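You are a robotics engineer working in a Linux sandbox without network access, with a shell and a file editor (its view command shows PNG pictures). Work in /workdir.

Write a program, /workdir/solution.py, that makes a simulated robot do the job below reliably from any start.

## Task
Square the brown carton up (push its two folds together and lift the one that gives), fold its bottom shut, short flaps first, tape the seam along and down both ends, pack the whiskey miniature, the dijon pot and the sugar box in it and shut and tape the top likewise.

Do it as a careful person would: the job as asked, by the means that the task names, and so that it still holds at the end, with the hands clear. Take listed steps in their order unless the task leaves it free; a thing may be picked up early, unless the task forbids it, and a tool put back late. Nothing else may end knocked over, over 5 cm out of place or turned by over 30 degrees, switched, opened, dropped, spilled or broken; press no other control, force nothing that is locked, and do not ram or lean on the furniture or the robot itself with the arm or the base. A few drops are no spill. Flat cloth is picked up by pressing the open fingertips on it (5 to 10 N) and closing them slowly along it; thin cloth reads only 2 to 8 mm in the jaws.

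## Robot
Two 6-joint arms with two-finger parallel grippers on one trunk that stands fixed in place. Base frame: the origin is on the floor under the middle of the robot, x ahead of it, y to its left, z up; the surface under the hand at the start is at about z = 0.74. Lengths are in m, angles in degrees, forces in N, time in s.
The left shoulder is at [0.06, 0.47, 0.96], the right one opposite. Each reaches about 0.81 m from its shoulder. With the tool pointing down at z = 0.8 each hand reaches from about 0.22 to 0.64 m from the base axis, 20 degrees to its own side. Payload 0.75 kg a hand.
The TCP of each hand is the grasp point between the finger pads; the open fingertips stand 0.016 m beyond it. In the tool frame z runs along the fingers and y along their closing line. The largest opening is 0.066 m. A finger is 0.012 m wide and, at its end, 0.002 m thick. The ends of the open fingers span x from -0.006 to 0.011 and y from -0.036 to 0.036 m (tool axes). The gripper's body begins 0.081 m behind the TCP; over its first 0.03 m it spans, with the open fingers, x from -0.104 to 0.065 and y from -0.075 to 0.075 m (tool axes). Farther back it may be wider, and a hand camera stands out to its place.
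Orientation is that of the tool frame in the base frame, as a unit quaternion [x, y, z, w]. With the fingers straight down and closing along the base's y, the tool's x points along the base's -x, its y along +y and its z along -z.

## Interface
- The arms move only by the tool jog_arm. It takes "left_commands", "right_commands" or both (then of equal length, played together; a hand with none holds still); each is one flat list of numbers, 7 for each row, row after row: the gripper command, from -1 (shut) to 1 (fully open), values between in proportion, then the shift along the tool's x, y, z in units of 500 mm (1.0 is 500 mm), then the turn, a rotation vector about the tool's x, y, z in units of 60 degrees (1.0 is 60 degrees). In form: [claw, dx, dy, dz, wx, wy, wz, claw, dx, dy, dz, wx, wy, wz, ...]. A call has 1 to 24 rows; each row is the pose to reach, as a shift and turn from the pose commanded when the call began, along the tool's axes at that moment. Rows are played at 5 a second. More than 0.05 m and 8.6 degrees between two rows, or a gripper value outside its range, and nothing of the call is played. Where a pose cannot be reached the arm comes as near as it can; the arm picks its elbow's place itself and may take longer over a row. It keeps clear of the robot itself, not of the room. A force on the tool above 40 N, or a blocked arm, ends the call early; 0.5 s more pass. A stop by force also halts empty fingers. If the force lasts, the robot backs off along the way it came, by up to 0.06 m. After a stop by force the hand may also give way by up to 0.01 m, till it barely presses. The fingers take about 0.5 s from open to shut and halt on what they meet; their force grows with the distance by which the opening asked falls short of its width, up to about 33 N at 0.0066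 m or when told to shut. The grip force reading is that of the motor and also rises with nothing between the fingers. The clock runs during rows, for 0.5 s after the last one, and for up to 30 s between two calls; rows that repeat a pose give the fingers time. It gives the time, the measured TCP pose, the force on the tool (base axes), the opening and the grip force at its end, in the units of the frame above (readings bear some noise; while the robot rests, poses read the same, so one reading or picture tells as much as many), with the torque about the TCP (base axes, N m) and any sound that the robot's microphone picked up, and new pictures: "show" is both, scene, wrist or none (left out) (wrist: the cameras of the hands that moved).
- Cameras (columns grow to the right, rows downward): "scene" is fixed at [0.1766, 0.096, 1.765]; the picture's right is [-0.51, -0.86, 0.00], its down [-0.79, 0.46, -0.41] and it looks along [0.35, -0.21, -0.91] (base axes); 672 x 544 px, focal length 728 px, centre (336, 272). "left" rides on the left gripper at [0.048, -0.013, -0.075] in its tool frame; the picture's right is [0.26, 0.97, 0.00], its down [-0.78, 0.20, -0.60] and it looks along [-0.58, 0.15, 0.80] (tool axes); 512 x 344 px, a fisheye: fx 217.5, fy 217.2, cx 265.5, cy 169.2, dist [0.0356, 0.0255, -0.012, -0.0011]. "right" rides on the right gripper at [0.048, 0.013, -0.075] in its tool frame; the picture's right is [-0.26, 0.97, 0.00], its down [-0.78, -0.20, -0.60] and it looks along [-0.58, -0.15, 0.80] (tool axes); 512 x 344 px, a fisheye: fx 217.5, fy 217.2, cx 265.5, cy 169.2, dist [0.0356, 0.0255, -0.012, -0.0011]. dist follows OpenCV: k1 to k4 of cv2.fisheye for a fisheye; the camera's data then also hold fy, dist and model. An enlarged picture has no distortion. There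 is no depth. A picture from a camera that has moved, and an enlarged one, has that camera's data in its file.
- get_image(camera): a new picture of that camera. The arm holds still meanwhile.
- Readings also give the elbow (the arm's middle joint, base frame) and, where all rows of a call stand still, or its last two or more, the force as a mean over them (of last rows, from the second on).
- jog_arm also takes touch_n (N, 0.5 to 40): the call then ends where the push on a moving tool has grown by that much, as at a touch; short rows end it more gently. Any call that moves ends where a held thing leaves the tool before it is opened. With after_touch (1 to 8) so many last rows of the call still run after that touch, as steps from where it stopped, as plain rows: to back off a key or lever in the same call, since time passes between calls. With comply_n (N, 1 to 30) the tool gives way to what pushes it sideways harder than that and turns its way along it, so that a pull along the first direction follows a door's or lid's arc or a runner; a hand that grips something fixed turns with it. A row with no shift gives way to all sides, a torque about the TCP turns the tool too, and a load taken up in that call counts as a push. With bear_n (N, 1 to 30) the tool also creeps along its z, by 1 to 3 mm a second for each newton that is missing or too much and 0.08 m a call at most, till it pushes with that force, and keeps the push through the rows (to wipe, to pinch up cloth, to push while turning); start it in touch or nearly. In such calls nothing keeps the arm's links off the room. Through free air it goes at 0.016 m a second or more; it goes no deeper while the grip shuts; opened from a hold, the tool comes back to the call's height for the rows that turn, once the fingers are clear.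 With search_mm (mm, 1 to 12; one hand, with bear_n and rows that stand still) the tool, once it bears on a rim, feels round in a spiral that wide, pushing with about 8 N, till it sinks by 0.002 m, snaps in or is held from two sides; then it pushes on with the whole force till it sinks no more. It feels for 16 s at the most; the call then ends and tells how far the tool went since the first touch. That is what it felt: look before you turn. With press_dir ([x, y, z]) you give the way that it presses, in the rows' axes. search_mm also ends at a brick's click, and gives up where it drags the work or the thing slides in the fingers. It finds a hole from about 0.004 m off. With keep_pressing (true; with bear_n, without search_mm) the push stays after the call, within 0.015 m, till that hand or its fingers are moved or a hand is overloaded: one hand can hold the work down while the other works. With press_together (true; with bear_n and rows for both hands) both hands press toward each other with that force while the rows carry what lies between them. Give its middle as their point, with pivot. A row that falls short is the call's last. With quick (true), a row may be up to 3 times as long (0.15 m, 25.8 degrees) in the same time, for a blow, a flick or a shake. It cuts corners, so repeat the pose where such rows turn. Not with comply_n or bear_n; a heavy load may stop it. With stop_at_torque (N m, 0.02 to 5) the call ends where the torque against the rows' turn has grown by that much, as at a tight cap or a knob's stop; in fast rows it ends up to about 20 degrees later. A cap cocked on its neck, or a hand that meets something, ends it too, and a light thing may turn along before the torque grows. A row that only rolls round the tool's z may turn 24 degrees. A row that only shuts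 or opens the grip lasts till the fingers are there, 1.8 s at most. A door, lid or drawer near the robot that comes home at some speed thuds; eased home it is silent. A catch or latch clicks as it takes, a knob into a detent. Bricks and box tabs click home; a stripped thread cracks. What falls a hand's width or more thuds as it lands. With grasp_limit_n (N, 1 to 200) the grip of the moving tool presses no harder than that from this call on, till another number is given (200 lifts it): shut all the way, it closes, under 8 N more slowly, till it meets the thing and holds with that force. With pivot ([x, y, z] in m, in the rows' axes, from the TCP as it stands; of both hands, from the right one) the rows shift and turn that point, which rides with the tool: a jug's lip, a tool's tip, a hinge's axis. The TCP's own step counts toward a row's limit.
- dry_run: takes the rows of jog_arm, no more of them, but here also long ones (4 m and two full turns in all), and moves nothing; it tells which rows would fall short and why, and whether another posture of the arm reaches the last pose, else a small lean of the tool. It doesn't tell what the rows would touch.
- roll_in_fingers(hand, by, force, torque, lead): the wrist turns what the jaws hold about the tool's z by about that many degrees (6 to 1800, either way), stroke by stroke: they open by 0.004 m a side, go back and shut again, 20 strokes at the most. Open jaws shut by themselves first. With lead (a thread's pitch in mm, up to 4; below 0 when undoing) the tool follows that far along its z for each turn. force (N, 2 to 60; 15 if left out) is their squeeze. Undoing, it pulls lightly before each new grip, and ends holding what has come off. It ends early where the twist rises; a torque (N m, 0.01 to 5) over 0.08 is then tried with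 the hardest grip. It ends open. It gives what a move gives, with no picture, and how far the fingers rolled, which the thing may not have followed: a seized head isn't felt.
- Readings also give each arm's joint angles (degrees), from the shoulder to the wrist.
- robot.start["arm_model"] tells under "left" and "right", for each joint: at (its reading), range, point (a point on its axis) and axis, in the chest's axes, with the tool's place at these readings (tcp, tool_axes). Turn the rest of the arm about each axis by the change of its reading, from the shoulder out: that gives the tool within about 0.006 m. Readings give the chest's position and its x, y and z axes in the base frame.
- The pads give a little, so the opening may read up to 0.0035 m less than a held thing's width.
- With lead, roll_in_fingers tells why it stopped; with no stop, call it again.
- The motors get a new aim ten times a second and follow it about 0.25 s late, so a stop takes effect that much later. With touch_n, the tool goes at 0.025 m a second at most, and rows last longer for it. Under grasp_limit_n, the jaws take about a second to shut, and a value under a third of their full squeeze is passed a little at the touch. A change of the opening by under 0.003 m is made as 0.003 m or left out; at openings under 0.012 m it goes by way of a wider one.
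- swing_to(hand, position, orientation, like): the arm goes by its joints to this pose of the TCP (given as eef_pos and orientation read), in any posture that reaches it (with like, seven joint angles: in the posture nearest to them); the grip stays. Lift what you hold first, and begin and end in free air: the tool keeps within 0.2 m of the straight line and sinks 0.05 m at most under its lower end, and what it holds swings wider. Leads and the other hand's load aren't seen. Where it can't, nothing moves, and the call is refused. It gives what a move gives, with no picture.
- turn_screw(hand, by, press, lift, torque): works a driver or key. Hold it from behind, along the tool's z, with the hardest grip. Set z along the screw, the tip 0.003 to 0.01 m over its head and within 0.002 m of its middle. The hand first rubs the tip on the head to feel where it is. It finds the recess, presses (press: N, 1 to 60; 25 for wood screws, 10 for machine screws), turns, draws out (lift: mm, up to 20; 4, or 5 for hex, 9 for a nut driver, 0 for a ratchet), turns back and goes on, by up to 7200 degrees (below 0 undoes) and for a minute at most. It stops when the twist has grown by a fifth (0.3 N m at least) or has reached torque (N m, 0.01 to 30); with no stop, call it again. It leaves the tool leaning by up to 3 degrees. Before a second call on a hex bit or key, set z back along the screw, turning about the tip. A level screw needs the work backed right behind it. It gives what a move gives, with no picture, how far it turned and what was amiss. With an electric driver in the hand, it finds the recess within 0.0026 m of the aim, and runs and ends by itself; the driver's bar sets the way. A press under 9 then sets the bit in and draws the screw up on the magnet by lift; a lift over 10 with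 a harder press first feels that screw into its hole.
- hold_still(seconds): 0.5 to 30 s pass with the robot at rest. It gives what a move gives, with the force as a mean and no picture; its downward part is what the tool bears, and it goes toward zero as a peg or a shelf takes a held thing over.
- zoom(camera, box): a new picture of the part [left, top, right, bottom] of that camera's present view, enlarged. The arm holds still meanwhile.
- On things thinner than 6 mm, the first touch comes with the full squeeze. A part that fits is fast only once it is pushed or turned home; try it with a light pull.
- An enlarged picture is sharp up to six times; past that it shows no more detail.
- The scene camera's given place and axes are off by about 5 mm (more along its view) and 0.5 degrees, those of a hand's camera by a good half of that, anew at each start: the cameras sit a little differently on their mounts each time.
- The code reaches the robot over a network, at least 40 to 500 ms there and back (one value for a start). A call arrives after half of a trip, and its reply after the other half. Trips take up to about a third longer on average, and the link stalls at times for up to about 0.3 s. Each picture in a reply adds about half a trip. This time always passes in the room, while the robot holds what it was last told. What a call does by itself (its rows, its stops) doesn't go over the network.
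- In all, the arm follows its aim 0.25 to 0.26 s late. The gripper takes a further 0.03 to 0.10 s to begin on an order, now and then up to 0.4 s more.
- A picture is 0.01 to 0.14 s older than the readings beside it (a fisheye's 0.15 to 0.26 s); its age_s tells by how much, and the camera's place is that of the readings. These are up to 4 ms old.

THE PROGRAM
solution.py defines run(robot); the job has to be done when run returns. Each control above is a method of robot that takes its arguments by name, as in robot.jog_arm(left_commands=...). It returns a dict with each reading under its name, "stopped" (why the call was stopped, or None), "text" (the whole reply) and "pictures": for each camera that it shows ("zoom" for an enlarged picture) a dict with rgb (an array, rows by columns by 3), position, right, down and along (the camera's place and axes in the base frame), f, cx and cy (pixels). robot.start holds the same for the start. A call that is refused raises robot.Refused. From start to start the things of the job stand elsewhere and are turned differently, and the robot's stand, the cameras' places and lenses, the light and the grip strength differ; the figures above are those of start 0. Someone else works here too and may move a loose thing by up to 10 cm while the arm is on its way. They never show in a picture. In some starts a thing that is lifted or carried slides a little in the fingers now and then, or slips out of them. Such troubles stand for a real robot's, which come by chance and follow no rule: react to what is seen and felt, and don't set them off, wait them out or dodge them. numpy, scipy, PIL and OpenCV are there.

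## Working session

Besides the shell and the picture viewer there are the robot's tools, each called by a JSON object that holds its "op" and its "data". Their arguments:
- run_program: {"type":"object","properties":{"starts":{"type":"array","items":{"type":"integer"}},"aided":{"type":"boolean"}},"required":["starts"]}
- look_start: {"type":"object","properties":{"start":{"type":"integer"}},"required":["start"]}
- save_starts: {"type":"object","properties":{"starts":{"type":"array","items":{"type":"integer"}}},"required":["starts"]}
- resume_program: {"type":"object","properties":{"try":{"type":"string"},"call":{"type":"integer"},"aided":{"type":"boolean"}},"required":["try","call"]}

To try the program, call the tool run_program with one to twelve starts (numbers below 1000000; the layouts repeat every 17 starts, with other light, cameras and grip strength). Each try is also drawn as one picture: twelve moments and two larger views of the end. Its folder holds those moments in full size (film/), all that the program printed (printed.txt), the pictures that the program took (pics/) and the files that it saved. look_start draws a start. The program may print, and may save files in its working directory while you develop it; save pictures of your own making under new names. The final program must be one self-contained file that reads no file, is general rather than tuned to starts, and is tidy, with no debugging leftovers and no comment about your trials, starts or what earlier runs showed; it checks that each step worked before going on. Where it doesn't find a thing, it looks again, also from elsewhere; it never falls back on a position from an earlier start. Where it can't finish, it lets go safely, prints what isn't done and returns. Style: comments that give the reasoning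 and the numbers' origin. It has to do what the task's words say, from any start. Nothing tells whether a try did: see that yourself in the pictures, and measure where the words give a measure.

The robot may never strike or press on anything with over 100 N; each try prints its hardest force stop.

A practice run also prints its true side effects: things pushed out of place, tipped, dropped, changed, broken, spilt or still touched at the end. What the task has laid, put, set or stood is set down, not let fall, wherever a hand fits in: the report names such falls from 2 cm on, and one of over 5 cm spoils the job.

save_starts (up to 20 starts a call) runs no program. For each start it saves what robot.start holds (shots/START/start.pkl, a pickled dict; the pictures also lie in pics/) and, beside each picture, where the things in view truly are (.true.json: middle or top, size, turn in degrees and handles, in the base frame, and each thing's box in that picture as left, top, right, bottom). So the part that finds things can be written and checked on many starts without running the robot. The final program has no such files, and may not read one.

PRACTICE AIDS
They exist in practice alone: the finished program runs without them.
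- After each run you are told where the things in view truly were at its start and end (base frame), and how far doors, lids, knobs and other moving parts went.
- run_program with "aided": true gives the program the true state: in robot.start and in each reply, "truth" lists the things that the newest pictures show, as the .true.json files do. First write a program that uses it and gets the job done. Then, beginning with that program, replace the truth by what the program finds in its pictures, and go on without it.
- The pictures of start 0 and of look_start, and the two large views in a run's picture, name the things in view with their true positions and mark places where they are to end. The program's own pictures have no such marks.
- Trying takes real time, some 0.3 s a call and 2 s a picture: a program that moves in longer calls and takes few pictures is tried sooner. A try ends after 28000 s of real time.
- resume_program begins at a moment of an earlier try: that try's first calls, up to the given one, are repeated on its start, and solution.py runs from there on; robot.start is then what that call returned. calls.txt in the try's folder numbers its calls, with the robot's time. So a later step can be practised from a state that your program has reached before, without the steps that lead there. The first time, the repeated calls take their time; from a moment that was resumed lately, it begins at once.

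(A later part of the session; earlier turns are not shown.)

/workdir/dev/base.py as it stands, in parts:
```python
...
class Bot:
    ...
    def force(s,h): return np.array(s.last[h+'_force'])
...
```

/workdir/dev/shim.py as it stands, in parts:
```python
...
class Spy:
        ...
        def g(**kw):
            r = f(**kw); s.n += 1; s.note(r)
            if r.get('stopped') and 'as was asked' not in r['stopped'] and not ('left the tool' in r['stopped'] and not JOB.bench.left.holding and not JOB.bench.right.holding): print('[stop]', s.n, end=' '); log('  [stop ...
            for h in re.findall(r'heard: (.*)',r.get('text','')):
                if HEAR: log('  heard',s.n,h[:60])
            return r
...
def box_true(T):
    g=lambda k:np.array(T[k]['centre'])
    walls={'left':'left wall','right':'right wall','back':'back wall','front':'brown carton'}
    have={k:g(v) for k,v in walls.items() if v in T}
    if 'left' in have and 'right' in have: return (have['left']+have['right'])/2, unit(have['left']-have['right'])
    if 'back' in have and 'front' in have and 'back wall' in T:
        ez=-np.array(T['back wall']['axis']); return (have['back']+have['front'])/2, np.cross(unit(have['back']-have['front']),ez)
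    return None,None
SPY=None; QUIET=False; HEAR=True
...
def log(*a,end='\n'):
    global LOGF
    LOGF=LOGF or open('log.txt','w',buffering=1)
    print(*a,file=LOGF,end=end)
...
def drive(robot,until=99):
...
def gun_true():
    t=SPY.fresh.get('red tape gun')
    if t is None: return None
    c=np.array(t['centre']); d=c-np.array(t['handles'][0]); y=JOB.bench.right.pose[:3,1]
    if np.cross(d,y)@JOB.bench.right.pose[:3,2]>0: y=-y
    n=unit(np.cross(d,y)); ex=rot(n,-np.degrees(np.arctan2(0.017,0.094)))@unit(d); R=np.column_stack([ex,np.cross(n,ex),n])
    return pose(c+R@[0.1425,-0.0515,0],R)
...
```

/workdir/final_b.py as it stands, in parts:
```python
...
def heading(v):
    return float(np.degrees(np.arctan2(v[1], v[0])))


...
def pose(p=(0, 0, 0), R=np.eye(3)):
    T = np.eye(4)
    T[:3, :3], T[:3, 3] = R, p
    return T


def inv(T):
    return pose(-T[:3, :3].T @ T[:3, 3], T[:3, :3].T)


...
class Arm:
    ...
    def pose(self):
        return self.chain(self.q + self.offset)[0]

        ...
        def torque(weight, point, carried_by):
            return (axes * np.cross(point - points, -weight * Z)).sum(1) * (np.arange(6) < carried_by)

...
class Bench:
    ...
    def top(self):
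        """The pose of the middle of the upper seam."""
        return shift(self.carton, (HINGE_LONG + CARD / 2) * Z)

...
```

```bash
cd /workdir && cat src/b_rig.py src/z_job.py
```

```text
# ---------------------------------------------------------------------------
# The arms
# ---------------------------------------------------------------------------

OPEN = 0.066   # widest opening of the jaws
SHUT = 0.0
CAMERA = np.array([0.048, 0, -0.075])  # in the tool frame
CLEAR = 0.95   # a hand that stays above this height passes over the carton's flaps
DECK = (0.175, 0.833)  # x and z of the front edge of the deck that the arms stand on
# Corners of the hand in the tool frame: fingertips, rail, camera and the bracket opposite it.
HULL = np.array([[0, 0.036, 0.016], [0, -0.036, 0.016], [0, 0.075, -0.081], [0, -0.075, -0.081],
                 [0.065, 0, -0.07], [-0.104, 0.02, -0.081], [-0.104, -0.02, -0.081]])


class Arm:
    """One arm: its kinematics, how it trails its command, and what is known of its errors.

    All poses that go in and out are true ones: the offsets of the joints'
    readings, which Sight estimates, are taken care of here.
    """

    JOINTS = [0, 1, 3, 4, 5, 6]  # the third of the seven readings is a dummy
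    UPPER, FORE, HAND, KINK = 0.3058, 0.300, 0.200, 11.23  # links and the upper arm's bend, from arm_model
    EASY_REACH = 0.58  # shoulder to wrist; farther out the elbow is nearly straight and hard to steer

    def __init__(self, name, start):
        self.name = name
        self.out = Y if name == 'left' else -Y  # toward its own side
        model = start['arm_model'][name]
        self.shoulder = np.add(start['chest position'], model['point'][1])
        self.low, self.high = np.array(model['range'])[self.JOINTS].T
        self.offset = np.zeros(6)      # true joint angles minus their readings
        self.drag = np.zeros(6)        # -1 to 1: the way each joint last moved against its friction
        self.holding = None
        self.read(start)
        self.jaws = min(self.opening, OPEN)
        self.sync()

    def read(self, reply):
        position, orientation, angles, self.force, self.torque = (
            np.array(reply[f'{self.name}_{key}'])
            for key in ('eef_pos', 'orientation', 'joint angles', 'force', 'torque'))
        self.opening = reply[f'{self.name}_opening']
        self.reading = pose(position, Rotation.from_quat(orientation).as_matrix())
        # The pose is read more finely than the angles, so take them from it where they agree.
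        coarse, fine = angles[self.JOINTS], self.solve(self.reading)
        self.q = fine if fine is not None and np.abs(fine - coarse).max() < 3 else coarse

    @property
    def pose(self):
        return self.chain(self.q + self.offset)[0]

    def sync(self):
        """Take the present place as the goal, and infer the command that holds the arm there."""
        self.goal_q = self.q + self.offset
        self.goal = self.pose
        self.command = self.command_for(self.goal_q, self.drag)

    def chain(self, q):
        """The tool's pose, the joints' axes and a point on each axis."""
        s = -self.out[1]
        base = rot(Z, s * q[0])
        elbow = self.shoulder + self.UPPER * (base @ rot(Y, q[1] + self.KINK))[:, 2]
        fore = base @ rot(Y, q[1] + q[2])
        wrist = elbow + self.FORE * fore[:, 2]
        rolled = fore @ rot(Z, s * q[3])
        R = rolled @ rot(Y, q[4]) @ rot(Z, s * q[5])
        axes = np.array([s * Z, base[:, 1], base[:, 1], s * fore[:, 2], rolled[:, 1], s * R[:, 2]])
        points = np.array([self.shoulder, self.shoulder, elbow, wrist, wrist, wrist])
        return pose(wrist + self.HAND * R[:, 2], R), axes, points

    def wrist(self, T):
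        return T[:3, 3] - self.HAND * T[:3, 2] - self.shoulder

    def solve(self, T):
        """Joint angles for a pose, elbow up and wrist unflipped as at the start; None if there are none."""
        w = self.wrist(T)
        d, s = norm(w), -self.out[1]
        if not 0.1 < d < self.UPPER + self.FORE - 0.001:
            return None
        slope = np.degrees(np.arctan2(np.hypot(w[0], w[1]), w[2]))
        a, b = (np.degrees(np.arccos((one**2 + d * d - other**2) / (2 * one * d)))
                for one, other in ((self.UPPER, self.FORE), (self.FORE, self.UPPER)))
        M = (rot(Z, heading(w)) @ rot(Y, slope + b)).T @ T[:3, :3]
        q = np.array([s * heading(w), slope - a - self.KINK, a + b + self.KINK, s * heading(M[:, 2]),
                      np.degrees(np.arccos(np.clip(M[2, 2], -1, 1))), s * heading([-M[2, 0], M[2, 1]])])
        return q if (q > self.low).all() and (q < self.high).all() else None

    def easy(self, T, reach=EASY_REACH, bend=14, margin=6):
        """Is the pose well within reach, off the joints' ends, the straight wrist and the robot's deck?"""
        q, hull = self.solve(T), put(T, HULL)
        return (q is not None and norm(self.wrist(T)) <= reach and q[4] > bend
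                and (q > self.low + margin).all() and (q < self.high - margin).all()
                and not ((hull[:, 0] < DECK[0] + 0.02) & (hull[:, 2] < DECK[1] + 0.05)).any())

    def lean(self, T, axis, least=0):
        """The pose tilted about its fingertips, wrist toward the shoulder, as far as the reach needs."""
        tip = put(T, [0, 0, FINGERTIP])
        sign = -np.sign(np.cross(axis, -T[:3, 2]) @ self.wrist(T))
        for angle in range(least, 50):
            leaning = about(T, tip, axis, sign * angle)
            if norm(self.wrist(leaning)) <= self.EASY_REACH:
                break
        return leaning

    def above(self, T, height):
        """The pose raised till the whole hand clears a height, and drawn in if that is out of reach."""
        T = shift(T, Z * max(0.0, height - put(T, HULL)[:, 2].min()))
        w = self.wrist(T)
        room = np.sqrt(max((self.EASY_REACH + 0.01)**2 - w[2]**2, 0.01))
        return shift(T, -level(w) * max(0.0, np.hypot(w[0], w[1]) - room))

    def viewing(self, target, offset, spin=0, aside=15):
        """A pose to look at a target from that far off it, or from nearer the shoulder if need be.

        The camera looks 36 degrees inward, at the fingertips; the free half of
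        its picture is centred 15 degrees off the fingers' direction.
        """
        eye = np.add(target, offset)
        for _ in range(40):
            R = aim(target - eye, rot(Z, spin) @ Y) @ rot(Y, aside)
            T = pose(eye - R @ CAMERA, R)
            if self.easy(T):
                return T
            eye = eye + 0.01 * level(self.shoulder - eye) * np.sign(norm(self.wrist(T)) - 0.4)
        raise Trouble(f'the {self.name} hand cannot look at {np.round(target, 2)}')

    def command_for(self, q, drag):
        """The pose to command so that the arm comes to rest at the true angles q.

        Each joint stops short by its friction and sags under the links' weight;
        the figures are fitted to readings against commands over the workspace.
        """
        T, axes, points = self.chain(q)

        def torque(weight, point, carried_by):
            return (axes * np.cross(point - points, -weight * Z)).sum(1) * (np.arange(6) < carried_by)

        own = torque(8.8, points[2], 2) + torque(6.9, points[3], 3) + torque(7.8, points[3] + 0.09 * T[:3, 2], 5)
        sag = np.array([0, 0.18, -0.12, 0.03, 0, 0]) + np.array([0, 0.142, 0.125, 0.45, 0.45, 0]) * own
        friction = np.array([0.19, 0.58, 0.3, 0.24, 0.24, 0.18]) + np.array([0, 0.068, 0.035, 0, 0, 0]) * np.abs(own)
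        return self.chain(np.clip(q - self.offset - sag + friction * drag, self.low + 1, self.high - 1))[0]

    def row(self, goal, jaws, before):
        """One row of a move, after the row before."""
        q = self.solve(goal)
        if q is None or np.abs(q - before.goal_q).max() > 90:
            raise Trouble(f'the {self.name} hand cannot reach {goal[:3, 3].round(2)}')
        drag = np.clip(before.drag + (q - before.goal_q) / 0.12, -1, 1)
        return Row(goal, q, drag, self.command_for(q, drag), jaws)


Row = namedtuple('Row', 'goal goal_q drag command jaws')


class Rig:
    """Both arms, moved along paths of true poses."""

    def __init__(self, robot):
        self.robot = robot
        self.left, self.right = self.arms = Arm('left', robot.start), Arm('right', robot.start)

    def call(self, control, **arguments):
        reply = getattr(self.robot, control)(**arguments)
        if 'left_eef_pos' in reply:
            for arm in self.arms:
                arm.read(reply)
        return reply

    def rows(self, paths, jaws, step, turn, rest):
        """The paths cut into rows that jog_arm takes; the hands pass their waypoints together."""
        paths = {arm: list(np.reshape(path, (-1, 4, 4))) for arm, path in paths.items()}
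        for arm in jaws:
            paths.setdefault(arm, [arm.goal])
        count = max(map(len, paths.values()))
        widths, rows = {}, {}
        for arm, path in paths.items():
            paths[arm] = [arm.goal] + path + path[-1:] * (count - len(path))
            width = np.broadcast_to(jaws.get(arm, arm.jaws), count)
            widths[arm] = [arm.jaws if np.ndim(jaws.get(arm)) else width[0], *width]
            rows[arm] = [Row(arm.goal, arm.goal_q, arm.drag, arm.command, widths[arm][0])]
        for i in range(count):
            gaps = np.array([apart(path[i], path[i + 1]) for path in paths.values()])
            parts = max(1, int(np.ceil((gaps / [step, turn]).max())))
            for t in np.arange(1, parts + 1) / parts:
                new = {arm: arm.row(blend(path[i], path[i + 1], t), np.interp(t, [0, 1], widths[arm][i:i + 2]),
                                    rows[arm][-1]) for arm, path in paths.items()}
                # Reversing a joint's friction can make the command jump past a row's limit.
                jumps = np.array([apart(rows[arm][-1].command, new[arm].command) for arm in new])
                pieces = max(1, int(np.ceil((jumps / [0.048, 8.3]).max())))
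                for arm, row in new.items():
                    last = rows[arm][-1].command
                    rows[arm] += [row._replace(command=blend(last, row.command, (k + 1) / pieces))
                                  for k in range(pieces)]
        return {arm: made[1:] + made[-1:] * rest for arm, made in rows.items()}

    def go(self, paths, jaws=None, step=0.028, turn=5.5, rest=0, touch=None):
        """Move each arm through its poses; jaws gives an opening, or one for each pose.

        With touch (N) the move ends where the hand meets something, and True is
        returned. Any other stop raises Trouble.
        """
        rows = self.rows(paths, jaws or {}, step, turn, rest)
        total, done = len(next(iter(rows.values()))), 0
        size = int(np.ceil(total / np.ceil(total / 24)))
        while done < total:
            arguments = {'touch_n': touch} if touch else {}
            for arm in rows:
                moves = [(row.jaws, inv(arm.command) @ row.command) for row in rows[arm][done:done + size]]
                arguments[arm.name + '_commands'] = [
                    float(v) for width, D in moves
                    for v in (np.clip(2 * width / OPEN - 1, -1, 1), *D[:3, 3] / 0.5, *rotvec(D[:3, :3]) / 60)]
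            reply = self.call('jog_arm', **arguments)
            why = reply['stopped'] or ''
            at = re.search(r'row (\d+)', why)
            done = min(total, done + (int(at.group(1)) if at else size))
            for arm in rows:
                arm.goal, arm.goal_q, arm.drag, arm.command, arm.jaws = rows[arm][done - 1]
            short = re.search(r'\w+ hand out of reach.*', reply['text'])
            # A small shortfall is worked off by the next moves.
            lacks = np.array(re.findall(r'short by ([\d.]+) m and ([\d.]+) deg', reply['text']), float)
            if len(lacks) and (lacks < [0.008, 7]).all():
                short = None
            if why or short:
                touched = 'as was asked' in why
                for arm in rows:
                    # After a touch the command keeps its lead on the arm; after other stops it has none.
                    arm.drag = arm.drag * touched
                    arm.sync()
                if touched:
                    return True
                if short or 'left the tool' not in why:
                    raise Trouble(why or short.group(0))
                # A flap that springs off a finger is reported like a lost hold.
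                for arm in rows:
                    if arm.holding and arm.opening < 0.012:
                        raise Slipped(f'the {arm.holding} slipped out of the fingers')
                ahead = {arm: made[min(done, total - 1):] for arm, made in rows.items()}
                return self.go({arm: [row.goal for row in made] for arm, made in ahead.items()},
                               {arm: [row.jaws for row in made] for arm, made in ahead.items()},
                               step, turn, 0, touch)
        return False

    def by(self, shifts, **options):
        return self.go({arm: shift(arm.goal, d) for arm, d in shifts.items()}, **options)

    def grip(self, jaws):
        """Set the openings and give the fingers time."""
        self.go({}, jaws, rest=3)

    def reach(self, paths, **options):
        """Move through free air and work off what the arms still lack at the end."""
        self.go(paths, **options)
        goals = {arm: arm.goal for arm in paths}
        for _ in range(3):
            off = {arm: T for arm, T in goals.items() if apart(arm.pose, T)[0] > 0.0015}
            if not off:
                return
            for arm in off:
                arm.sync()
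            self.go(off)

    def travel(self, targets, jaws=None, height=CLEAR):
        """Up, across by the joints at a safe height, and down to the targets."""
        paths = {}
        for arm, T in targets.items():
            if arm.solve(arm.above(arm.goal, height)) is None:
                # A joint near its end leaves no way up, so it is eased off first.
                self.go({arm: arm.chain(np.clip(arm.goal_q, arm.low + 15, arm.high - 15))[0]})
            ends = [arm.solve(arm.above(P, height)) for P in (arm.goal, T)]
            if ends[0] is None or ends[1] is None:
                raise Trouble(f'the {arm.name} hand has no way to {T[:3, 3].round(2)}')
            paths[arm] = ends
        count = 1 + int(max(np.abs(b - a).max() for a, b in paths.values()) / 5)
        self.go({arm: arm.above(arm.goal, height) for arm in targets})
        self.go({arm: [arm.above(arm.chain(a + (b - a) * (k + 1) / count)[0], height) for k in range(count)]
                 for arm, (a, b) in paths.items()}, jaws, step=0.04, turn=7.5)
        self.reach(targets)

    def feel(self, arm, T, force, near):
        """Move toward T till the hand meets something; returns how far short of T it is then.

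        The joints' friction reads as a force, most of all when a move begins. So the first 4 mm go
        unwatched, and a touch that is not near T counts only if a firmer try gets no farther.
        """
        self.go({arm: blend(arm.goal, T, 0.004 / max(apart(arm.goal, T)[0], 0.004))})
        short = np.inf
        for firmer in (0, 8, 8, 8, 8, 8):
            if not self.go({arm: T}, step=0.004, touch=force + firmer):
                return 0.0
            before, short = short, apart(arm.pose, T)[0]
            if short < near or before - short < 0.003:
                break
        return short

    def bear(self, goals, most, jaws=None):
        """Push on toward the goals against what resists, aiming at most that far beyond them."""
        extra = {arm: np.zeros(3) for arm in goals}
        for _ in range(4):
            self.go({arm: shift(T, extra[arm]) for arm, T in goals.items()}, jaws, step=0.006, rest=1)
            lacking = {arm: T[:3, 3] - arm.pose[:3, 3] for arm, T in goals.items()}
            if max(map(norm, lacking.values())) < 0.003:
                return
            for arm, d in lacking.items():
                extra[arm] = (extra[arm] + d) * min(1.0, most / max(norm(extra[arm] + d), 1e-6))


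class Job:
    def __init__(self, robot):
        self.bench = Bench(robot)
        self.goods = Goods(self.bench)
        self.gun = Gun(self.bench)

    def steps(self):
        bench = self.bench
        return [('finding the carton', bench.calibrate),
                ('setting the goods aside', self.goods.set_aside),
                ('squaring the carton up', lambda: square_up(bench)),
                ('standing it bottom up', lambda: stand_on_flaps(bench)),
                ("folding the bottom's short flaps", lambda: fold_bottom_ends(bench)),
                ('turning it lengthwise', lambda: turn_lengthwise(bench)),
                ("folding the bottom's long flaps", lambda: fold_sides(bench)),
                ('taping the bottom', lambda: tape_seam(bench, self.gun)),
                ('turning the carton over', lambda: turn_over(bench)),
                ('opening its top', lambda: open_top(bench)),
                ('packing the goods', self.goods.pack),
                ('shutting the top', lambda: fold_top(bench)),
                ('taping the top', lambda: tape_seam(bench, self.gun)),
                ('leaving the tape gun in its place', self.gun.leave),
                ('taking the hands clear', bench.rest)]

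    def attempt(self, name, step):
        """Do a step; after trouble, let go, look at the carton afresh and take the step up again."""
        for again in range(3):
            try:
                if again:
                    self.bench.look_again()
                step()
                return True
            except (Trouble, self.bench.rig.robot.Refused) as why:
                print(f'Trouble with {name}: {why}.')
                dbg('TROUBLE', why, traceback.format_exc()[-500:])
                self.let_go()
        return False

    def let_go(self):
        """Set down what the hands hold and take them clear, as far as that can be done."""
        bench, rig = self.bench, self.bench.rig

        def set_down():
            for arm in bench.arms:
                if arm.holding:
                    arm.holding = None
                    rig.feel(arm, shift(arm.goal, (TABLE + 0.02 - arm.goal[2, 3]) * Z), 5, 0.0)

        def back_off():
            rig.grip({arm: min(OPEN, arm.opening + 0.012) for arm in bench.arms})
            rig.by({arm: -0.06 * arm.goal[:3, 2] for arm in bench.arms}, step=0.01)

        for tidy in [self.gun.put_back] * self.gun.is_raised() + [set_down, back_off, bench.rest]:
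            try:
                tidy()
            except (Trouble, rig.robot.Refused) as why:
                print(f'While letting go: {why}')


def run(robot):
    job = Job(robot)
    steps = job.steps()
    for i, (name, step) in enumerate(steps):
        if not job.attempt(name, step):
            print('Not done: ' + '; '.join(name for name, _ in steps[i:]) + '.')
            return
    print('The carton is packed and taped at both ends.')
```

```bash
cd /workdir && cat dev/shim.py build.sh; cat src/g_bench.py | head -150; grep -n "def bring" -A60 src/*.py | cut -d- -f3- | head -110
```

```text
# ===================== development shim (not part of the final file) =====================
import pickle, os, sys, time, traceback
from collections import Counter
np.set_printoptions(precision=3, suppress=True, linewidth=170)
class Spy:
    def __init__(s, robot):
        s.r = robot; s.start = robot.start; s.Refused = robot.Refused; s.truth = {}; s.fresh = {}; s.n = 0; s.note(robot.start)
    def note(s, r):
        if 'time_s' in r: s.time = r['time_s']
        if r.get('truth'):
            s.fresh = {t['name'].replace('brown carton ', ''): t for t in r['truth']}; s.truth.update(s.fresh)
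        s.last = r
    def __getattr__(s, name):
        f = getattr(s.r, name)
        def g(**kw):
            r = f(**kw); s.n += 1; s.note(r)
            if r.get('stopped') and 'as was asked' not in r['stopped'] and not ('left the tool' in r['stopped'] and not JOB.bench.left.holding and not JOB.bench.right.holding): print('[stop]', s.n, end=' '); log('  [stop]', s.n, r['stopped'][:120])
            for h in re.findall(r'heard: (.*)',r.get('text','')):
                if HEAR: log('  heard',s.n,h[:60])
            return r
        return g
    def angles(s):
        return ' '.join(sorted(k.replace(' flap', '').replace(' bottom', 'B').replace(' top', 'T').replace(' wall', 'W') + f'={t["now"]:.0f}' for k, t in s.fresh.items() if 'now' in t))

def box_true(T):
    g=lambda k:np.array(T[k]['centre'])
    walls={'left':'left wall','right':'right wall','back':'back wall','front':'brown carton'}
    have={k:g(v) for k,v in walls.items() if v in T}
    if 'left' in have and 'right' in have: return (have['left']+have['right'])/2, unit(have['left']-have['right'])
    if 'back' in have and 'front' in have and 'back wall' in T:
        ez=-np.array(T['back wall']['axis']); return (have['back']+have['front'])/2, np.cross(unit(have['back']-have['front']),ez)
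    return None,None
SPY=None; QUIET=False; HEAR=True
LOGF=None
def log(*a,end='\n'):
    global LOGF
    LOGF=LOGF or open('log.txt','w',buffering=1)
    print(*a,file=LOGF,end=end)
KEPT={}
def dbg(*a,**k):
    KEPT.update(k)
    if a: log(' ',*a,'#',SPY.n)
def note(tag=''):
    if not SPY.fresh: return log(' ',tag,'#',SPY.n)
    c,ex=box_true(SPY.fresh); B=JOB.bench.sight.carton
    e='' if c is None else f"true {c.round(3)} yaw {wrap(heading(ex),180):.1f} err {((B[:3,3]-c)*1e3).round(0)} {wrap(heading(B[:3,0])-heading(ex),180):.1f}"
    log(' ',tag,'#',SPY.n,e,SPY.angles())
def peek(tag='',cam='scene'):
    SPY.get_image(camera=cam); note(tag)
def hand(arm,tag=''):
    log(' ',tag,arm.name[0],'p',arm.pose[:3,3].round(3),'lag',((arm.pose-arm.goal)[:3,3]*1e3).round(0),'F',arm.force.round(0),'o',arm.opening)
_learn=Sight.learn
def learn(self,pic,*a,**k):
    r=_learn(self,pic,*a,**k); QS.append(f"{pic['camera'][0]}{KEPT['quality']:.2f}{'' if r else '!'}"); return r
Sight.learn=learn; QS=[]
_inspect=Bench.inspect
def inspect_(self,*a,**k):
    QS.clear()
    try: return _inspect(self,*a,**k)
    finally: QUIET or note(f"inspect {' '.join(QS)} skew {self.skew:.0f} {[int(v) for v in self.upper.values()]}")
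Bench.inspect=inspect_
class Pick(pickle.Pickler):
    def persistent_id(s,o):
        if isinstance(o,Spy): return ('spy','')
        if isinstance(o,type) and globals().get(o.__name__) is o and o.__module__ not in ('builtins','numpy'): return ('cls',o.__name__)
class Unpick(pickle.Unpickler):
    def persistent_load(s,p): return SPY if p[0]=='spy' else globals()[p[1]]
def drive(robot,until=99):
    global SPY,JOB
    SPY=Spy(robot); first=0; key=lambda r:f"/workdir/state/job/{r['time_s']:.1f}_{r['left_eef_pos'][0]:.4f}_{r['right_eef_pos'][1]:.4f}.pkl"
    os.makedirs('/workdir/state/job',exist_ok=True)
    if robot.start['time_s']>0:
        nums=lambda f:np.array([float(v) for v in os.path.basename(f)[:-4].split('_')])
        f=min(os.listdir('/workdir/state/job'),key=lambda f:(np.abs(nums(f)-nums(key(robot.start)))*[1,300,300]).sum())
        JOB,first,SPY.n=Unpick(open('/workdir/state/job/'+f,'rb')).load()
        if not hasattr(JOB,'gun'): JOB.gun=Gun(JOB.bench)
        if not hasattr(JOB.bench,'turning'): JOB.bench.turning=None; JOB.goods.aside={k:tuple(T[:2,3]) for k,T in JOB.goods.at.items()}
    else: JOB=Job(SPY)
    for i,(name,step) in list(enumerate(JOB.steps()))[first:until]:
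        t0=time.time()
        if not JOB.attempt(name,step): peek(); return False
        r=JOB.bench.rig.call('hold_still',seconds=0.5); Pick(open(key(r),'wb')).dump((JOB,i+1,SPY.n))
        print(f"D{i}#{SPY.n}",end=' '); log(f"D{i}#{SPY.n} t={r['time_s']:.0f}")
    return True
def gun_true():
    t=SPY.fresh.get('red tape gun')
    if t is None: return None
    c=np.array(t['centre']); d=c-np.array(t['handles'][0]); y=JOB.bench.right.pose[:3,1]
    if np.cross(d,y)@JOB.bench.right.pose[:3,2]>0: y=-y
    n=unit(np.cross(d,y)); ex=rot(n,-np.degrees(np.arctan2(0.017,0.094)))@unit(d); R=np.column_stack([ex,np.cross(n,ex),n])
    return pose(c+R@[0.1425,-0.0515,0],R)
def spy_gun(top,tag=''):
    SPY.get_image(camera='right'); G=gun_true(); a=JOB.bench.right
    if G is None: return print(tag)
    tag=re.sub(r'np.\w+64|[()]','',str(tag))
    if isinstance(tag,str): tag=re.sub(r'(\.\d{3})\d+',r'\1',tag)
    c,_=box_true(SPY.fresh); g=inv(top)@G; r=inv(top)@a.pose@inv(JOB.gun.hand); psi=lambda g:round(np.degrees(np.arctan2(g[0,0],-g[2,0])))
    log('  ',tag,'true',(g[:3,3]*1e3).round().astype(int),psi(g),'read',(r[:3,3]*1e3).round().astype(int),psi(r),'F',a.force.round().astype(int),'' if c is None else ((c-top[:3,3]+0.052*Z)*1e3).round().astype(int))

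def st(tag,F):
    b=JOB.bench; SPY.get_image(camera='left'); T=dict(SPY.fresh); SPY.get_image(camera='right'); T.update(SPY.fresh)
    tp=lambda a:(put(inv(F)@a.pose,FINGERTIP*Z)*1e3).round().astype(int); w=lambda k:(put(inv(F),T[k]['centre'])*1e3).round().astype(int) if k in T else None
    print(' ',str(tag).replace('np.float64',''),'F',round(b.left.force[1]),round(b.right.force[1]),[T[k]['now'] for k in ('left wall',) if k in T],end=';')
def keep_gun(g,pic):
    SPY.get_image(camera='scene'); G=gun_true()
    if G is None: SPY.get_image(camera='right'); G=gun_true()
    os.makedirs('/workdir/state/gun',exist_ok=True); pickle.dump((pic,g.arm.pose,g.hand,G),open(f'/workdir/state/gun/{SPY.time:.1f}.pkl','wb')); return ''
def gun_err(tag):
    SPY.get_image(camera='scene'); G=gun_true(); a=JOB.bench.right
    if G is None: SPY.get_image(camera='right'); G=gun_true()
    if G is None: return log(' ',tag,'no gun')
    f=lambda H:f"{((H[:3,3]-Gun.GRIP[:3,3])*1e3).round().astype(int)} {rotvec(H[:3,:3]@Gun.GRIP[:3,:3].T).round().astype(int)}"
    log(' ',tag,'#',SPY.n,'true',f(inv(G)@a.pose),'est',f(JOB.gun.hand),'roller err',(((a.pose@inv(JOB.gun.hand))[:3,3]-G[:3,3])*1e3).round().astype(int),'o',a.opening)
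def after(cls,name,fn):
    old=getattr(cls,name)
    def new(s,*a,**k):
        r=old(s,*a,**k); fn(name+(f' {r:.3f}' if isinstance(r,(float,np.integer)) else '')); return r
    setattr(cls,name,new)
for n_ in ('settle',): after(Gun,n_,gun_err)
def load_state(robot,t):
    global SPY,JOB
    SPY=Spy(robot); f=min(os.listdir('/workdir/state/job'),key=lambda f:abs(float(f.split('_')[0])-t)); log(f)
    JOB,first,SPY.n=Unpick(open('/workdir/state/job/'+f,'rb')).load()
    for a in JOB.bench.arms: a.read(robot.start); a.jaws=SHUT if a.opening<0.03 else a.opening; a.sync()
    return JOB.bench
#!/bin/bash
# build.sh [exp]  : solution.py = parts (+ shim + experiment)
cd /workdir
if [ -z "$1" ]; then cat src/*.py | grep -v '^ *dbg(' > solution.py; else cat src/*.py dev/shim.py dev/$1.py > solution.py; fi
python3 -m py_compile solution.py && wc -l solution.py


# ---------------------------------------------------------------------------
# The bench: what lies where, and looking after it
# ---------------------------------------------------------------------------

class Bench:
    """The robot with its picture of the board and the carton."""

    # Out of the scene camera's way. The left hand stays in front of its shoulder: a wall is beyond.
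    REST = {'left': pose([0.28, 0.45, 1.1], DOWN), 'right': pose([0.25, -0.72, 1.1], rot(Z, -30) @ DOWN)}

    def __init__(self, robot):
        self.rig = Rig(robot)
        self.left, self.right = self.arms = self.rig.arms
        self.sight = Sight(self.rig)
        self.board = None
        self.flat = True
        self.skew = 0.0
        self.upper, self.lower = dict.fromkeys(SIDE_OF, 0.0), 0.0  # the flaps' angles
        self.turning = None  # during a turn: the pose, skew and flaps that it should end with

    @property
    def carton(self):
        """The carton's pose; the small tilt that it has, or seems to have, is left out."""
        T = self.sight.carton
        return pose(T[:3, 3], rot(Z, heading(T[:3, 0])) @ (np.eye(3) if T[2, 2] > 0.7 else rot(X, 90)))

    @property
    def top(self):
        """The pose of the middle of the upper seam."""
        return shift(self.carton, (HINGE_LONG + CARD / 2) * Z)

    def plates(self, shape=None):
        if self.flat:
            return flat_panels()
        skew, *upper = [self.skew, *self.upper.values()] if shape is None else shape
        return panels(skew, upper, [self.lower] * 4)

    def place(self, y, z):
        """The place to work at: in easy reach, on the board, and with room for the gun before the leaflet."""
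        bx, by = self.board[:2, 3]
        return np.array([np.clip(0.41, bx - 0.075, bx + 0.02), min(y, by + BOARD_HALF[1] - 0.095), z])

    def station(self, height):
        """The carton's pose for taping, worked out from the arms' geometry.

        Far out it is turned right, so that the right arm is not stretched at the far end;
        close in it is turned left, so that its forearm does not run out of roll at the near end.
        """
        x = self.place(0, 0)[0]
        y, turn = (np.interp(x, [0.367, 0.427], ends) for ends in ([-0.045, -0.07], [5, -4]))
        return pose(self.place(y, BOARD + height), rot(Z, turn))

    def is_at(self, T):
        distance, angle = apart(self.carton, T)
        return distance < 0.018 and angle < 5

    def rest(self, *arms):
        self.rig.travel({arm: self.REST[arm.name] for arm in arms or self.arms})

    def overviews(self):
        """Pictures of the whole bench: the scene camera's, then the hands' from on high."""
        self.rest()
        yield self.sight.picture('scene')
        for arm, y in ((self.right, -0.25), (self.left, -0.1), (self.right, -0.1)):
            self.rig.travel({arm: arm.viewing(np.array([0.42, y, BOARD]), 0.42 * Z + 0.08 * arm.out)})
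            yield self.sight.picture(arm.name)
            self.rest(arm)

    def find_flat(self):
        """Find the board and the flat carton on it afresh."""
        for pic in self.overviews():
            board, on_rim = find_rectangle(pic, BOARD, BOARD_HALF, 'grey', 'brown', range(-6, 7, 2))
            flat, on_edge = find_rectangle(pic, BOARD + 0.008, (HINGE_LONG + FLAP, FOLD), 'brown', 'grey',
                                           range(-45, 46, 3))
            self.sight.expect(shift(flat, -0.008 * Z), [0.015, 0.015, 0.0007], [0.2, 0.2, 2.5])
            if on_rim > 0.25 and on_edge > 0.35 and self.sight.learn(pic, self.plates):
                self.board = board
                return
        raise Trouble('the flat carton is not to be seen on the board')

    def calibrate(self):
        """Each hand looks at the flat carton in four postures; that tells the errors of its readings."""
        for _ in range(3):
            self.find_flat()
            before, pics = self.sight.carton, []
            for arm in self.arms:
                for side, back, up, spin in ((0.1, 0.05, 0.3, 0), (0.16, -0.03, 0.28, 60),
                                             (0.06, 0.12, 0.27, -45), (0.22, 0.1, 0.3, 20)):
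                    view = arm.viewing(before[:3, 3], side * arm.out - back * X + up * Z, -spin * arm.out[1])
                    self.rig.travel({arm: view}, {arm: OPEN}, height=0.9)
                    pics.append(self.sight.picture(arm.name))
                self.rest(arm)
            # A carton that was moved meanwhile would be taken for an error of the arm.
            self.find_flat()
            if apart(before, self.sight.carton)[0] > 0.012:
                continue
            for pic in pics[::2]:
                self.sight.learn_mount(pic)
            taken = [pic['camera'] for pic in pics if self.sight.learn(pic, self.plates)]
            if min(taken.count(arm.name) for arm in self.arms) >= 2:
                return self.find_flat()
        raise Trouble("the hands' cameras do not agree on where the carton is")

    @staticmethod
    def lying(skew):
        """The pose of the carton that lies on a long wall, in the frame that it had when flat."""
        return pose([0, 0.07 - SHORT * sin(skew), CARD / 2 + SHORT * cos(skew)], rot(Z, -90) @ rot(X, 90))

    def find_lying(self, F):
        """See how far the carton has come open from lying flat at F: square, part of the way, or not at all."""
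        self.rest()
        pic = self.sight.picture('scene')
        self.flat = False
        found = {skew: self.sight.search(pic, self.plates([skew, 0, 0, 0, 0]), F @ self.lying(skew))
                 for skew in range(3, 90, 7)}
        self.skew = max(found, key=lambda skew: found[skew][0])
        self.flat = self.skew > 80
        self.expect(found[self.skew][1])

    def expect(self, T, by=0.008, turn=3.0):
        """The carton has been put at about T."""
        self.sight.expect(T, [by, by, 0.0007 if self.flat else 0.002], [0.2, 0.2, turn] if self.flat else [1, 1, turn])

    def assume(self, T, skew, upper, lower):
        self.skew, self.upper, self.lower = skew, upper, lower
        self.expect(T)

    def look_again(self):
        """After trouble the carton may have been pushed aside, and a turn may or may not have come off."""
        if self.flat:
            return
        if self.turning:
            pic, found = self.sight.picture('scene'), []
            for T, *shape in ((self.carton, self.skew, self.upper, self.lower), self.turning):
                self.assume(T, *shape)
                found.append((*self.sight.search(pic, self.plates(), T), *shape))
            self.assume(*max(found, key=lambda f: f[0])[1:])
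        self.inspect()

    def glance(self, cameras, swing=8):
        """Take in pictures from where the cameras are; returns those that show the carton as expected."""
        shape, spread = ([], []) if self.flat else ([self.skew, *self.upper.values()], [3] + [swing] * 4)
        pics = [self.sight.picture(camera) for camera in cameras]
        return [pic for pic in pics if self.sight.learn(pic, self.plates, shape, spread)]

    def inspect(self, *arms):
        """Look at the carton from both sides, and measure its place, its skew and its flaps."""
        arms = arms or self.arms
src/i_erect.py:264:def bring(bench, end=None):
    """Slide the standing carton, between its long walls, to the pose end or else to its station."""
    end = bench.station(bench.carton[2, 3] - BOARD) if end is None else end
    for _ in range(4):
        if bench.is_at(end):
            return
        B = bench.carton
        way = [shift(blend(B, end, t), max(0.0, 0.825 - end[2, 3]) * Z) for t in np.linspace(0, 1, 5)]
        way = [(T[:3, 3], heading(T[:3, 0])) for T in way]
        clamp(bench, way[0][0], ROLL, SIDE_GAP, way[0][1])
        lead(bench, [clamping(bench, middle, ROLL, 12, SIDE_GAP, yaw) for middle, yaw in way], 0.006)
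        unclamp(bench, way[-1][0], ROLL, 12, SIDE_GAP, way[-1][1])
        bench.expect(end)
        bench.inspect()
    raise Trouble('the carton does not slide into place')
```

```bash
cd /workdir && cat runs/150_start227/pics/1230_right.json; ls runs/150_start227/pics | grep png | sort -n | awk -F_ '$1>1090 && $1<1280' | tr '\n' ' '; sed -n 1090,1200p runs/150_start227/calls.txt | awk '{printf "%s:%s:%s ", $1,$2,$4}'
```

```text
{"position": [0.3169, -0.2087, 1.0678], "right": [0.0598, 0.9309, 0.3604], "down": [0.855, -0.234, 0.4627], "along": [0.5152, 0.2804, -0.8099], "f": 217.5, "cx": 265.5, "cy": 169.2, "fy": 217.2, "dist": [0.0356, 0.0255, -0.012, -0.0011], "model": "fisheye", "age_s": 0.179}1101_left.png 1110_left.png 1145_left.png 1146_right.png 1147_scene.png 1148_scene.png 1153_right.png 1180_left.png 1193_left.png 1229_left.png 1230_right.png 1231_scene.png 1236_right.png 1243_right.png 1265_left.png 1266_right.png 1267_scene.png 1268_scene.png 1273_right.png 1090:2069.3:get_image 1091:2071.9:jog_arm 1092:2075.9:jog_arm 1093:2076.9:jog_arm 1094:2077.8:jog_arm 1095:2078.1:get_image 1096:2080.3:jog_arm 1097:2082.3:jog_arm 1098:2083.4:jog_arm 1099:2084.4:jog_arm 1100:2085.4:jog_arm 1101:2090.0:jog_arm 1102:2091.8:jog_arm 1103:2096.4:jog_arm 1104:2101.0:jog_arm 1105:2105.2:jog_arm 1106:2106.6:jog_arm 1107:2107.6:jog_arm 1108:2112.0:jog_arm 1109:2113.0:jog_arm 1110:2114.0:jog_arm 1111:2118.2:jog_arm 1112:2119.2:jog_arm 1113:2120.2:jog_arm 1114:2121.2:jog_arm 1115:2122.1:jog_arm 1116:2127.7:jog_arm 1117:2128.7:jog_arm 1118:2129.7:jog_arm 1119:2130.7:jog_arm 1120:2131.7:jog_arm 1121:2135.1:jog_arm 1122:2135.4:get_image 1123:2138.5:jog_arm 1124:2139.5:jog_arm 1125:2140.5:jog_arm 1126:2141.4:jog_arm 1127:2144.1:jog_arm 1128:2145.2:jog_arm 1129:2146.4:jog_arm 1130:2147.6:jog_arm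 1131:2152.6:jog_arm 1132:2155.5:jog_arm 1133:2156.4:jog_arm 1134:2157.6:jog_arm 1135:2157.8:get_image 1136:2160.8:jog_arm 1137:2166.0:jog_arm 1138:2168.0:jog_arm 1139:2171.6:jog_arm 1140:2174.9:jog_arm 1141:2177.3:jog_arm 1142:2181.9:jog_arm 1143:2186.5:jog_arm 1144:2191.3:jog_arm 1145:2192.3:jog_arm 1146:2194.5:jog_arm 1147:2195.7:jog_arm 1148:2196.9:jog_arm 1149:2198.0:jog_arm 1150:2199.2:jog_arm 1151:2201.2:jog_arm 1152:2204.7:jog_arm 1153:2207.8:jog_arm 1154:2213.0:jog_arm 1155:2216.2:jog_arm 1156:2218.6:jog_arm 1157:2220.0:jog_arm 1158:2223.4:jog_arm 1159:2227.6:jog_arm 1160:2231.8:jog_arm 1161:2235.9:jog_arm 1162:2238.9:jog_arm 1163:2240.7:jog_arm 1164:2242.1:jog_arm 1165:2243.7:jog_arm 1166:2249.4:jog_arm 1167:2250.4:jog_arm 1168:2251.3:jog_arm 1169:2252.3:jog_arm 1170:2252.6:get_image 1171:2253.0:get_image 1172:2253.4:get_image 1173:2258.2:jog_arm 1174:2261.4:jog_arm 1175:2262.4:jog_arm 1176:2263.4:jog_arm 1177:2263.7:get_image 1178:2264.9:jog_arm 1179:2269.6:jog_arm 1180:2274.2:jog_arm 1181:2275.6:jog_arm 1182:2276.6:jog_arm 1183:2277.6:jog_arm 1184:2277.8:get_image 1185:2279.8:jog_arm 1186:2284.1:jog_arm 1187:2288.3:jog_arm 1188:2292.4:jog_arm 1189:2294.3:jog_arm 1190:2295.2:jog_arm 1191:2296.2:jog_arm 1192:2297.2:jog_arm 1193:2298.6:jog_arm 1194:2299.6:jog_arm 1195:2300.6:jog_arm 1196:2301.6:jog_arm 1197:2303.8:jog_arm 1198:2306.4:jog_arm 1199:2309.1:jog_arm 1200:2310.8:jog_arm 
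```

```bash
cd /workdir && cat dev/go.py; cat > dev/exp.py <<'E'
def run(robot):
    global HEAR
    HEAR=False
    def tell(tag):
        a=JOB.bench.right; top=JOB.bench.top
        SPY.get_image(camera='left'); T=dict(SPY.fresh); G=gun_true()
        c,_=box_true(T)
        psi=lambda g:round(np.degrees(np.arctan2(g[0,0],-g[2,0])))
        r=inv(top)@a.pose@inv(JOB.gun.hand)
        s='' if G is None else f"true {((inv(top)@G)[:3,3]*1e3).round().astype(int)} {psi(inv(top)@G)} twist {heading((inv(top)@G)[:3,1]):.0f}"
        log('   ',tag,'#',SPY.n,s,'read',(r[:3,3]*1e3).round().astype(int),psi(r),'F',a.force.round().astype(int),'T',a.torque.round(2),'o',a.opening,'box','' if c is None else ((c-top[:3,3]+0.052*Z)*1e3).round().astype(int), 'q',a.q.round().astype(int))
    for name in ('press','roll','move'):
        def wrap_(name):
            old=getattr(Gun,name)
            def new(s,top,*a):
                n=SPY.n; r=old(s,top,*a)
                u=a[0] if name=='press' else a[-1][0]
                if u>0.1 and name!='press': tell(f"{name} {np.round(a[-1],3)} rip={'rip' in TEXT[0]}")
                TEXT[0]=''
                return r
            setattr(Gun,name,new)
        wrap_(name)
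    TEXT=['']; on=Spy.note
    def note_(s,r): TEXT[0]+=r.get('text',''); on(s,r)
    Spy.note=note_
    oldt=is_taped; cnt=[0]
    def it(b):
        r=oldt(b); cnt[0]+=not r; log('is_taped',r,'offset',b.right.offset.round(1),'top',b.top[:3,3].round(3))
        if cnt[0]>=3: raise SystemError('enough')
        return r
    globals()['is_taped']=it
    try: drive(robot)
    except SystemError: pass
E
./build.sh exp
```

```text
def run(robot):
    drive(robot)
2529 solution.py
```

{"op": "run_program", "data": {"starts": [227], "aided": true}}

```text
start 227: the program ran to its end; ended at 2344 s after 1325 calls; force stops 0; side effects: none; picture: runs/151_start227/film.png
truly, at the start (base frame, m): brown carton middle [0.403, -0.232, 0.754], turned -91.0 degrees; whiskey miniature middle [0.273, -0.007, 0.792], turned -127.0 degrees; brown carton inside top [0.358, -0.231, 0.825], turned -91.0 degrees; dijon pot middle [0.397, 0.154, 0.785], turned 68.0 degrees; sugar box middle [0.425, -0.04, 0.791], turned 97.0 degrees; brown carton back wall middle [0.4, -0.372, 0.763], turned to 178.0 degrees (shut 90.0, open 0.0); brown carton right wall middle [0.4, -0.402, 0.756], turned to 2.0 degrees (shut 90.0, open 0.0); brown carton back top flap middle [0.487, -0.373, 0.763], turned to 0.0 degrees (shut 90.0, open 0.0); brown carton back bottom flap middle [0.314, -0.37, 0.763], turned to 0.0 degrees (shut 90.0, open 0.0); brown carton right top flap middle [0.482, -0.403, 0.756], turned to -0.0 degrees (shut 90.0, open 0.0); brown carton right bottom flap middle [0.318, -0.4, 0.756], turned to -0.0 degrees (shut 90.0, open 0.0); red tape gun middle [0.346, -0.553, 0.781], turned -1.0 degrees; brown carton left bottom flap middle [0.321, -0.2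, 0.76], turned to 0.0 degrees (shut 90.0, open 0.0); brown carton left wall middle [0.403, -0.202, 0.76], turned to 2.0 degrees (shut 90.0, open 0.0); grey packing board middle [0.352, -0.238, 0.746], turned -91.0 degrees; brown carton front bottom flap middle [0.316, -0.23, 0.754], turned to 0.0 degrees (shut 90.0, open 0.0)
truly, at the end (base frame, m): brown carton middle [0.363, -0.131, 0.804], turned -174.0 degrees; red tape gun middle [0.375, -0.552, 0.781], turned -1.0 degrees
truly, parts that move: brown carton back wall turns from 90 (shut) to 0 (open) degrees: 178 at the start, 45 to 178 on the way, 92.6 at the end; brown carton right wall turns from 90 (shut) to 0 (open) degrees: 2 at the start, 2 to 135 on the way, 87.4 at the end; brown carton back top flap turns from 90 (shut) to 0 (open) degrees: 0 at the start, -106.8 to 90.4 on the way, 90.2 at the end; brown carton back bottom flap turns from 90 (shut) to 0 (open) degrees: 0 at the start, 0 to 90.4 on the way, 90 at the end; brown carton right top flap turns from 90 (shut) to 0 (open) degrees: -0 at the start, -91.3 to 110.7 on the way, 89.9 at the end; brown carton right bottom flap turns from 90 (shut) to 0 (open) degrees: -0 at the start, -0 to 162.2 on the way, 89.7 at the end; brown carton left bottom flap turns from 90 (shut) to 0 (open) degrees: 0 at the start, 0 to 159 on the way, 89.7 at the end; brown carton left wall turns from 90 (shut) to 0 (open) degrees: 2 at the start, 2 to 135 on the way, 87.4 at the end
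Trouble with finding the carton: the hands' cameras do not agree on where the carton is.
D0#448 D1#553 D2#679 D3#705 D4#726 D5#749 D6#769 D7#860 D8#884 D9#946 [stop] 1074 D10#1122 D11#1214 D12#1311 D13#1319 D14#1325
```

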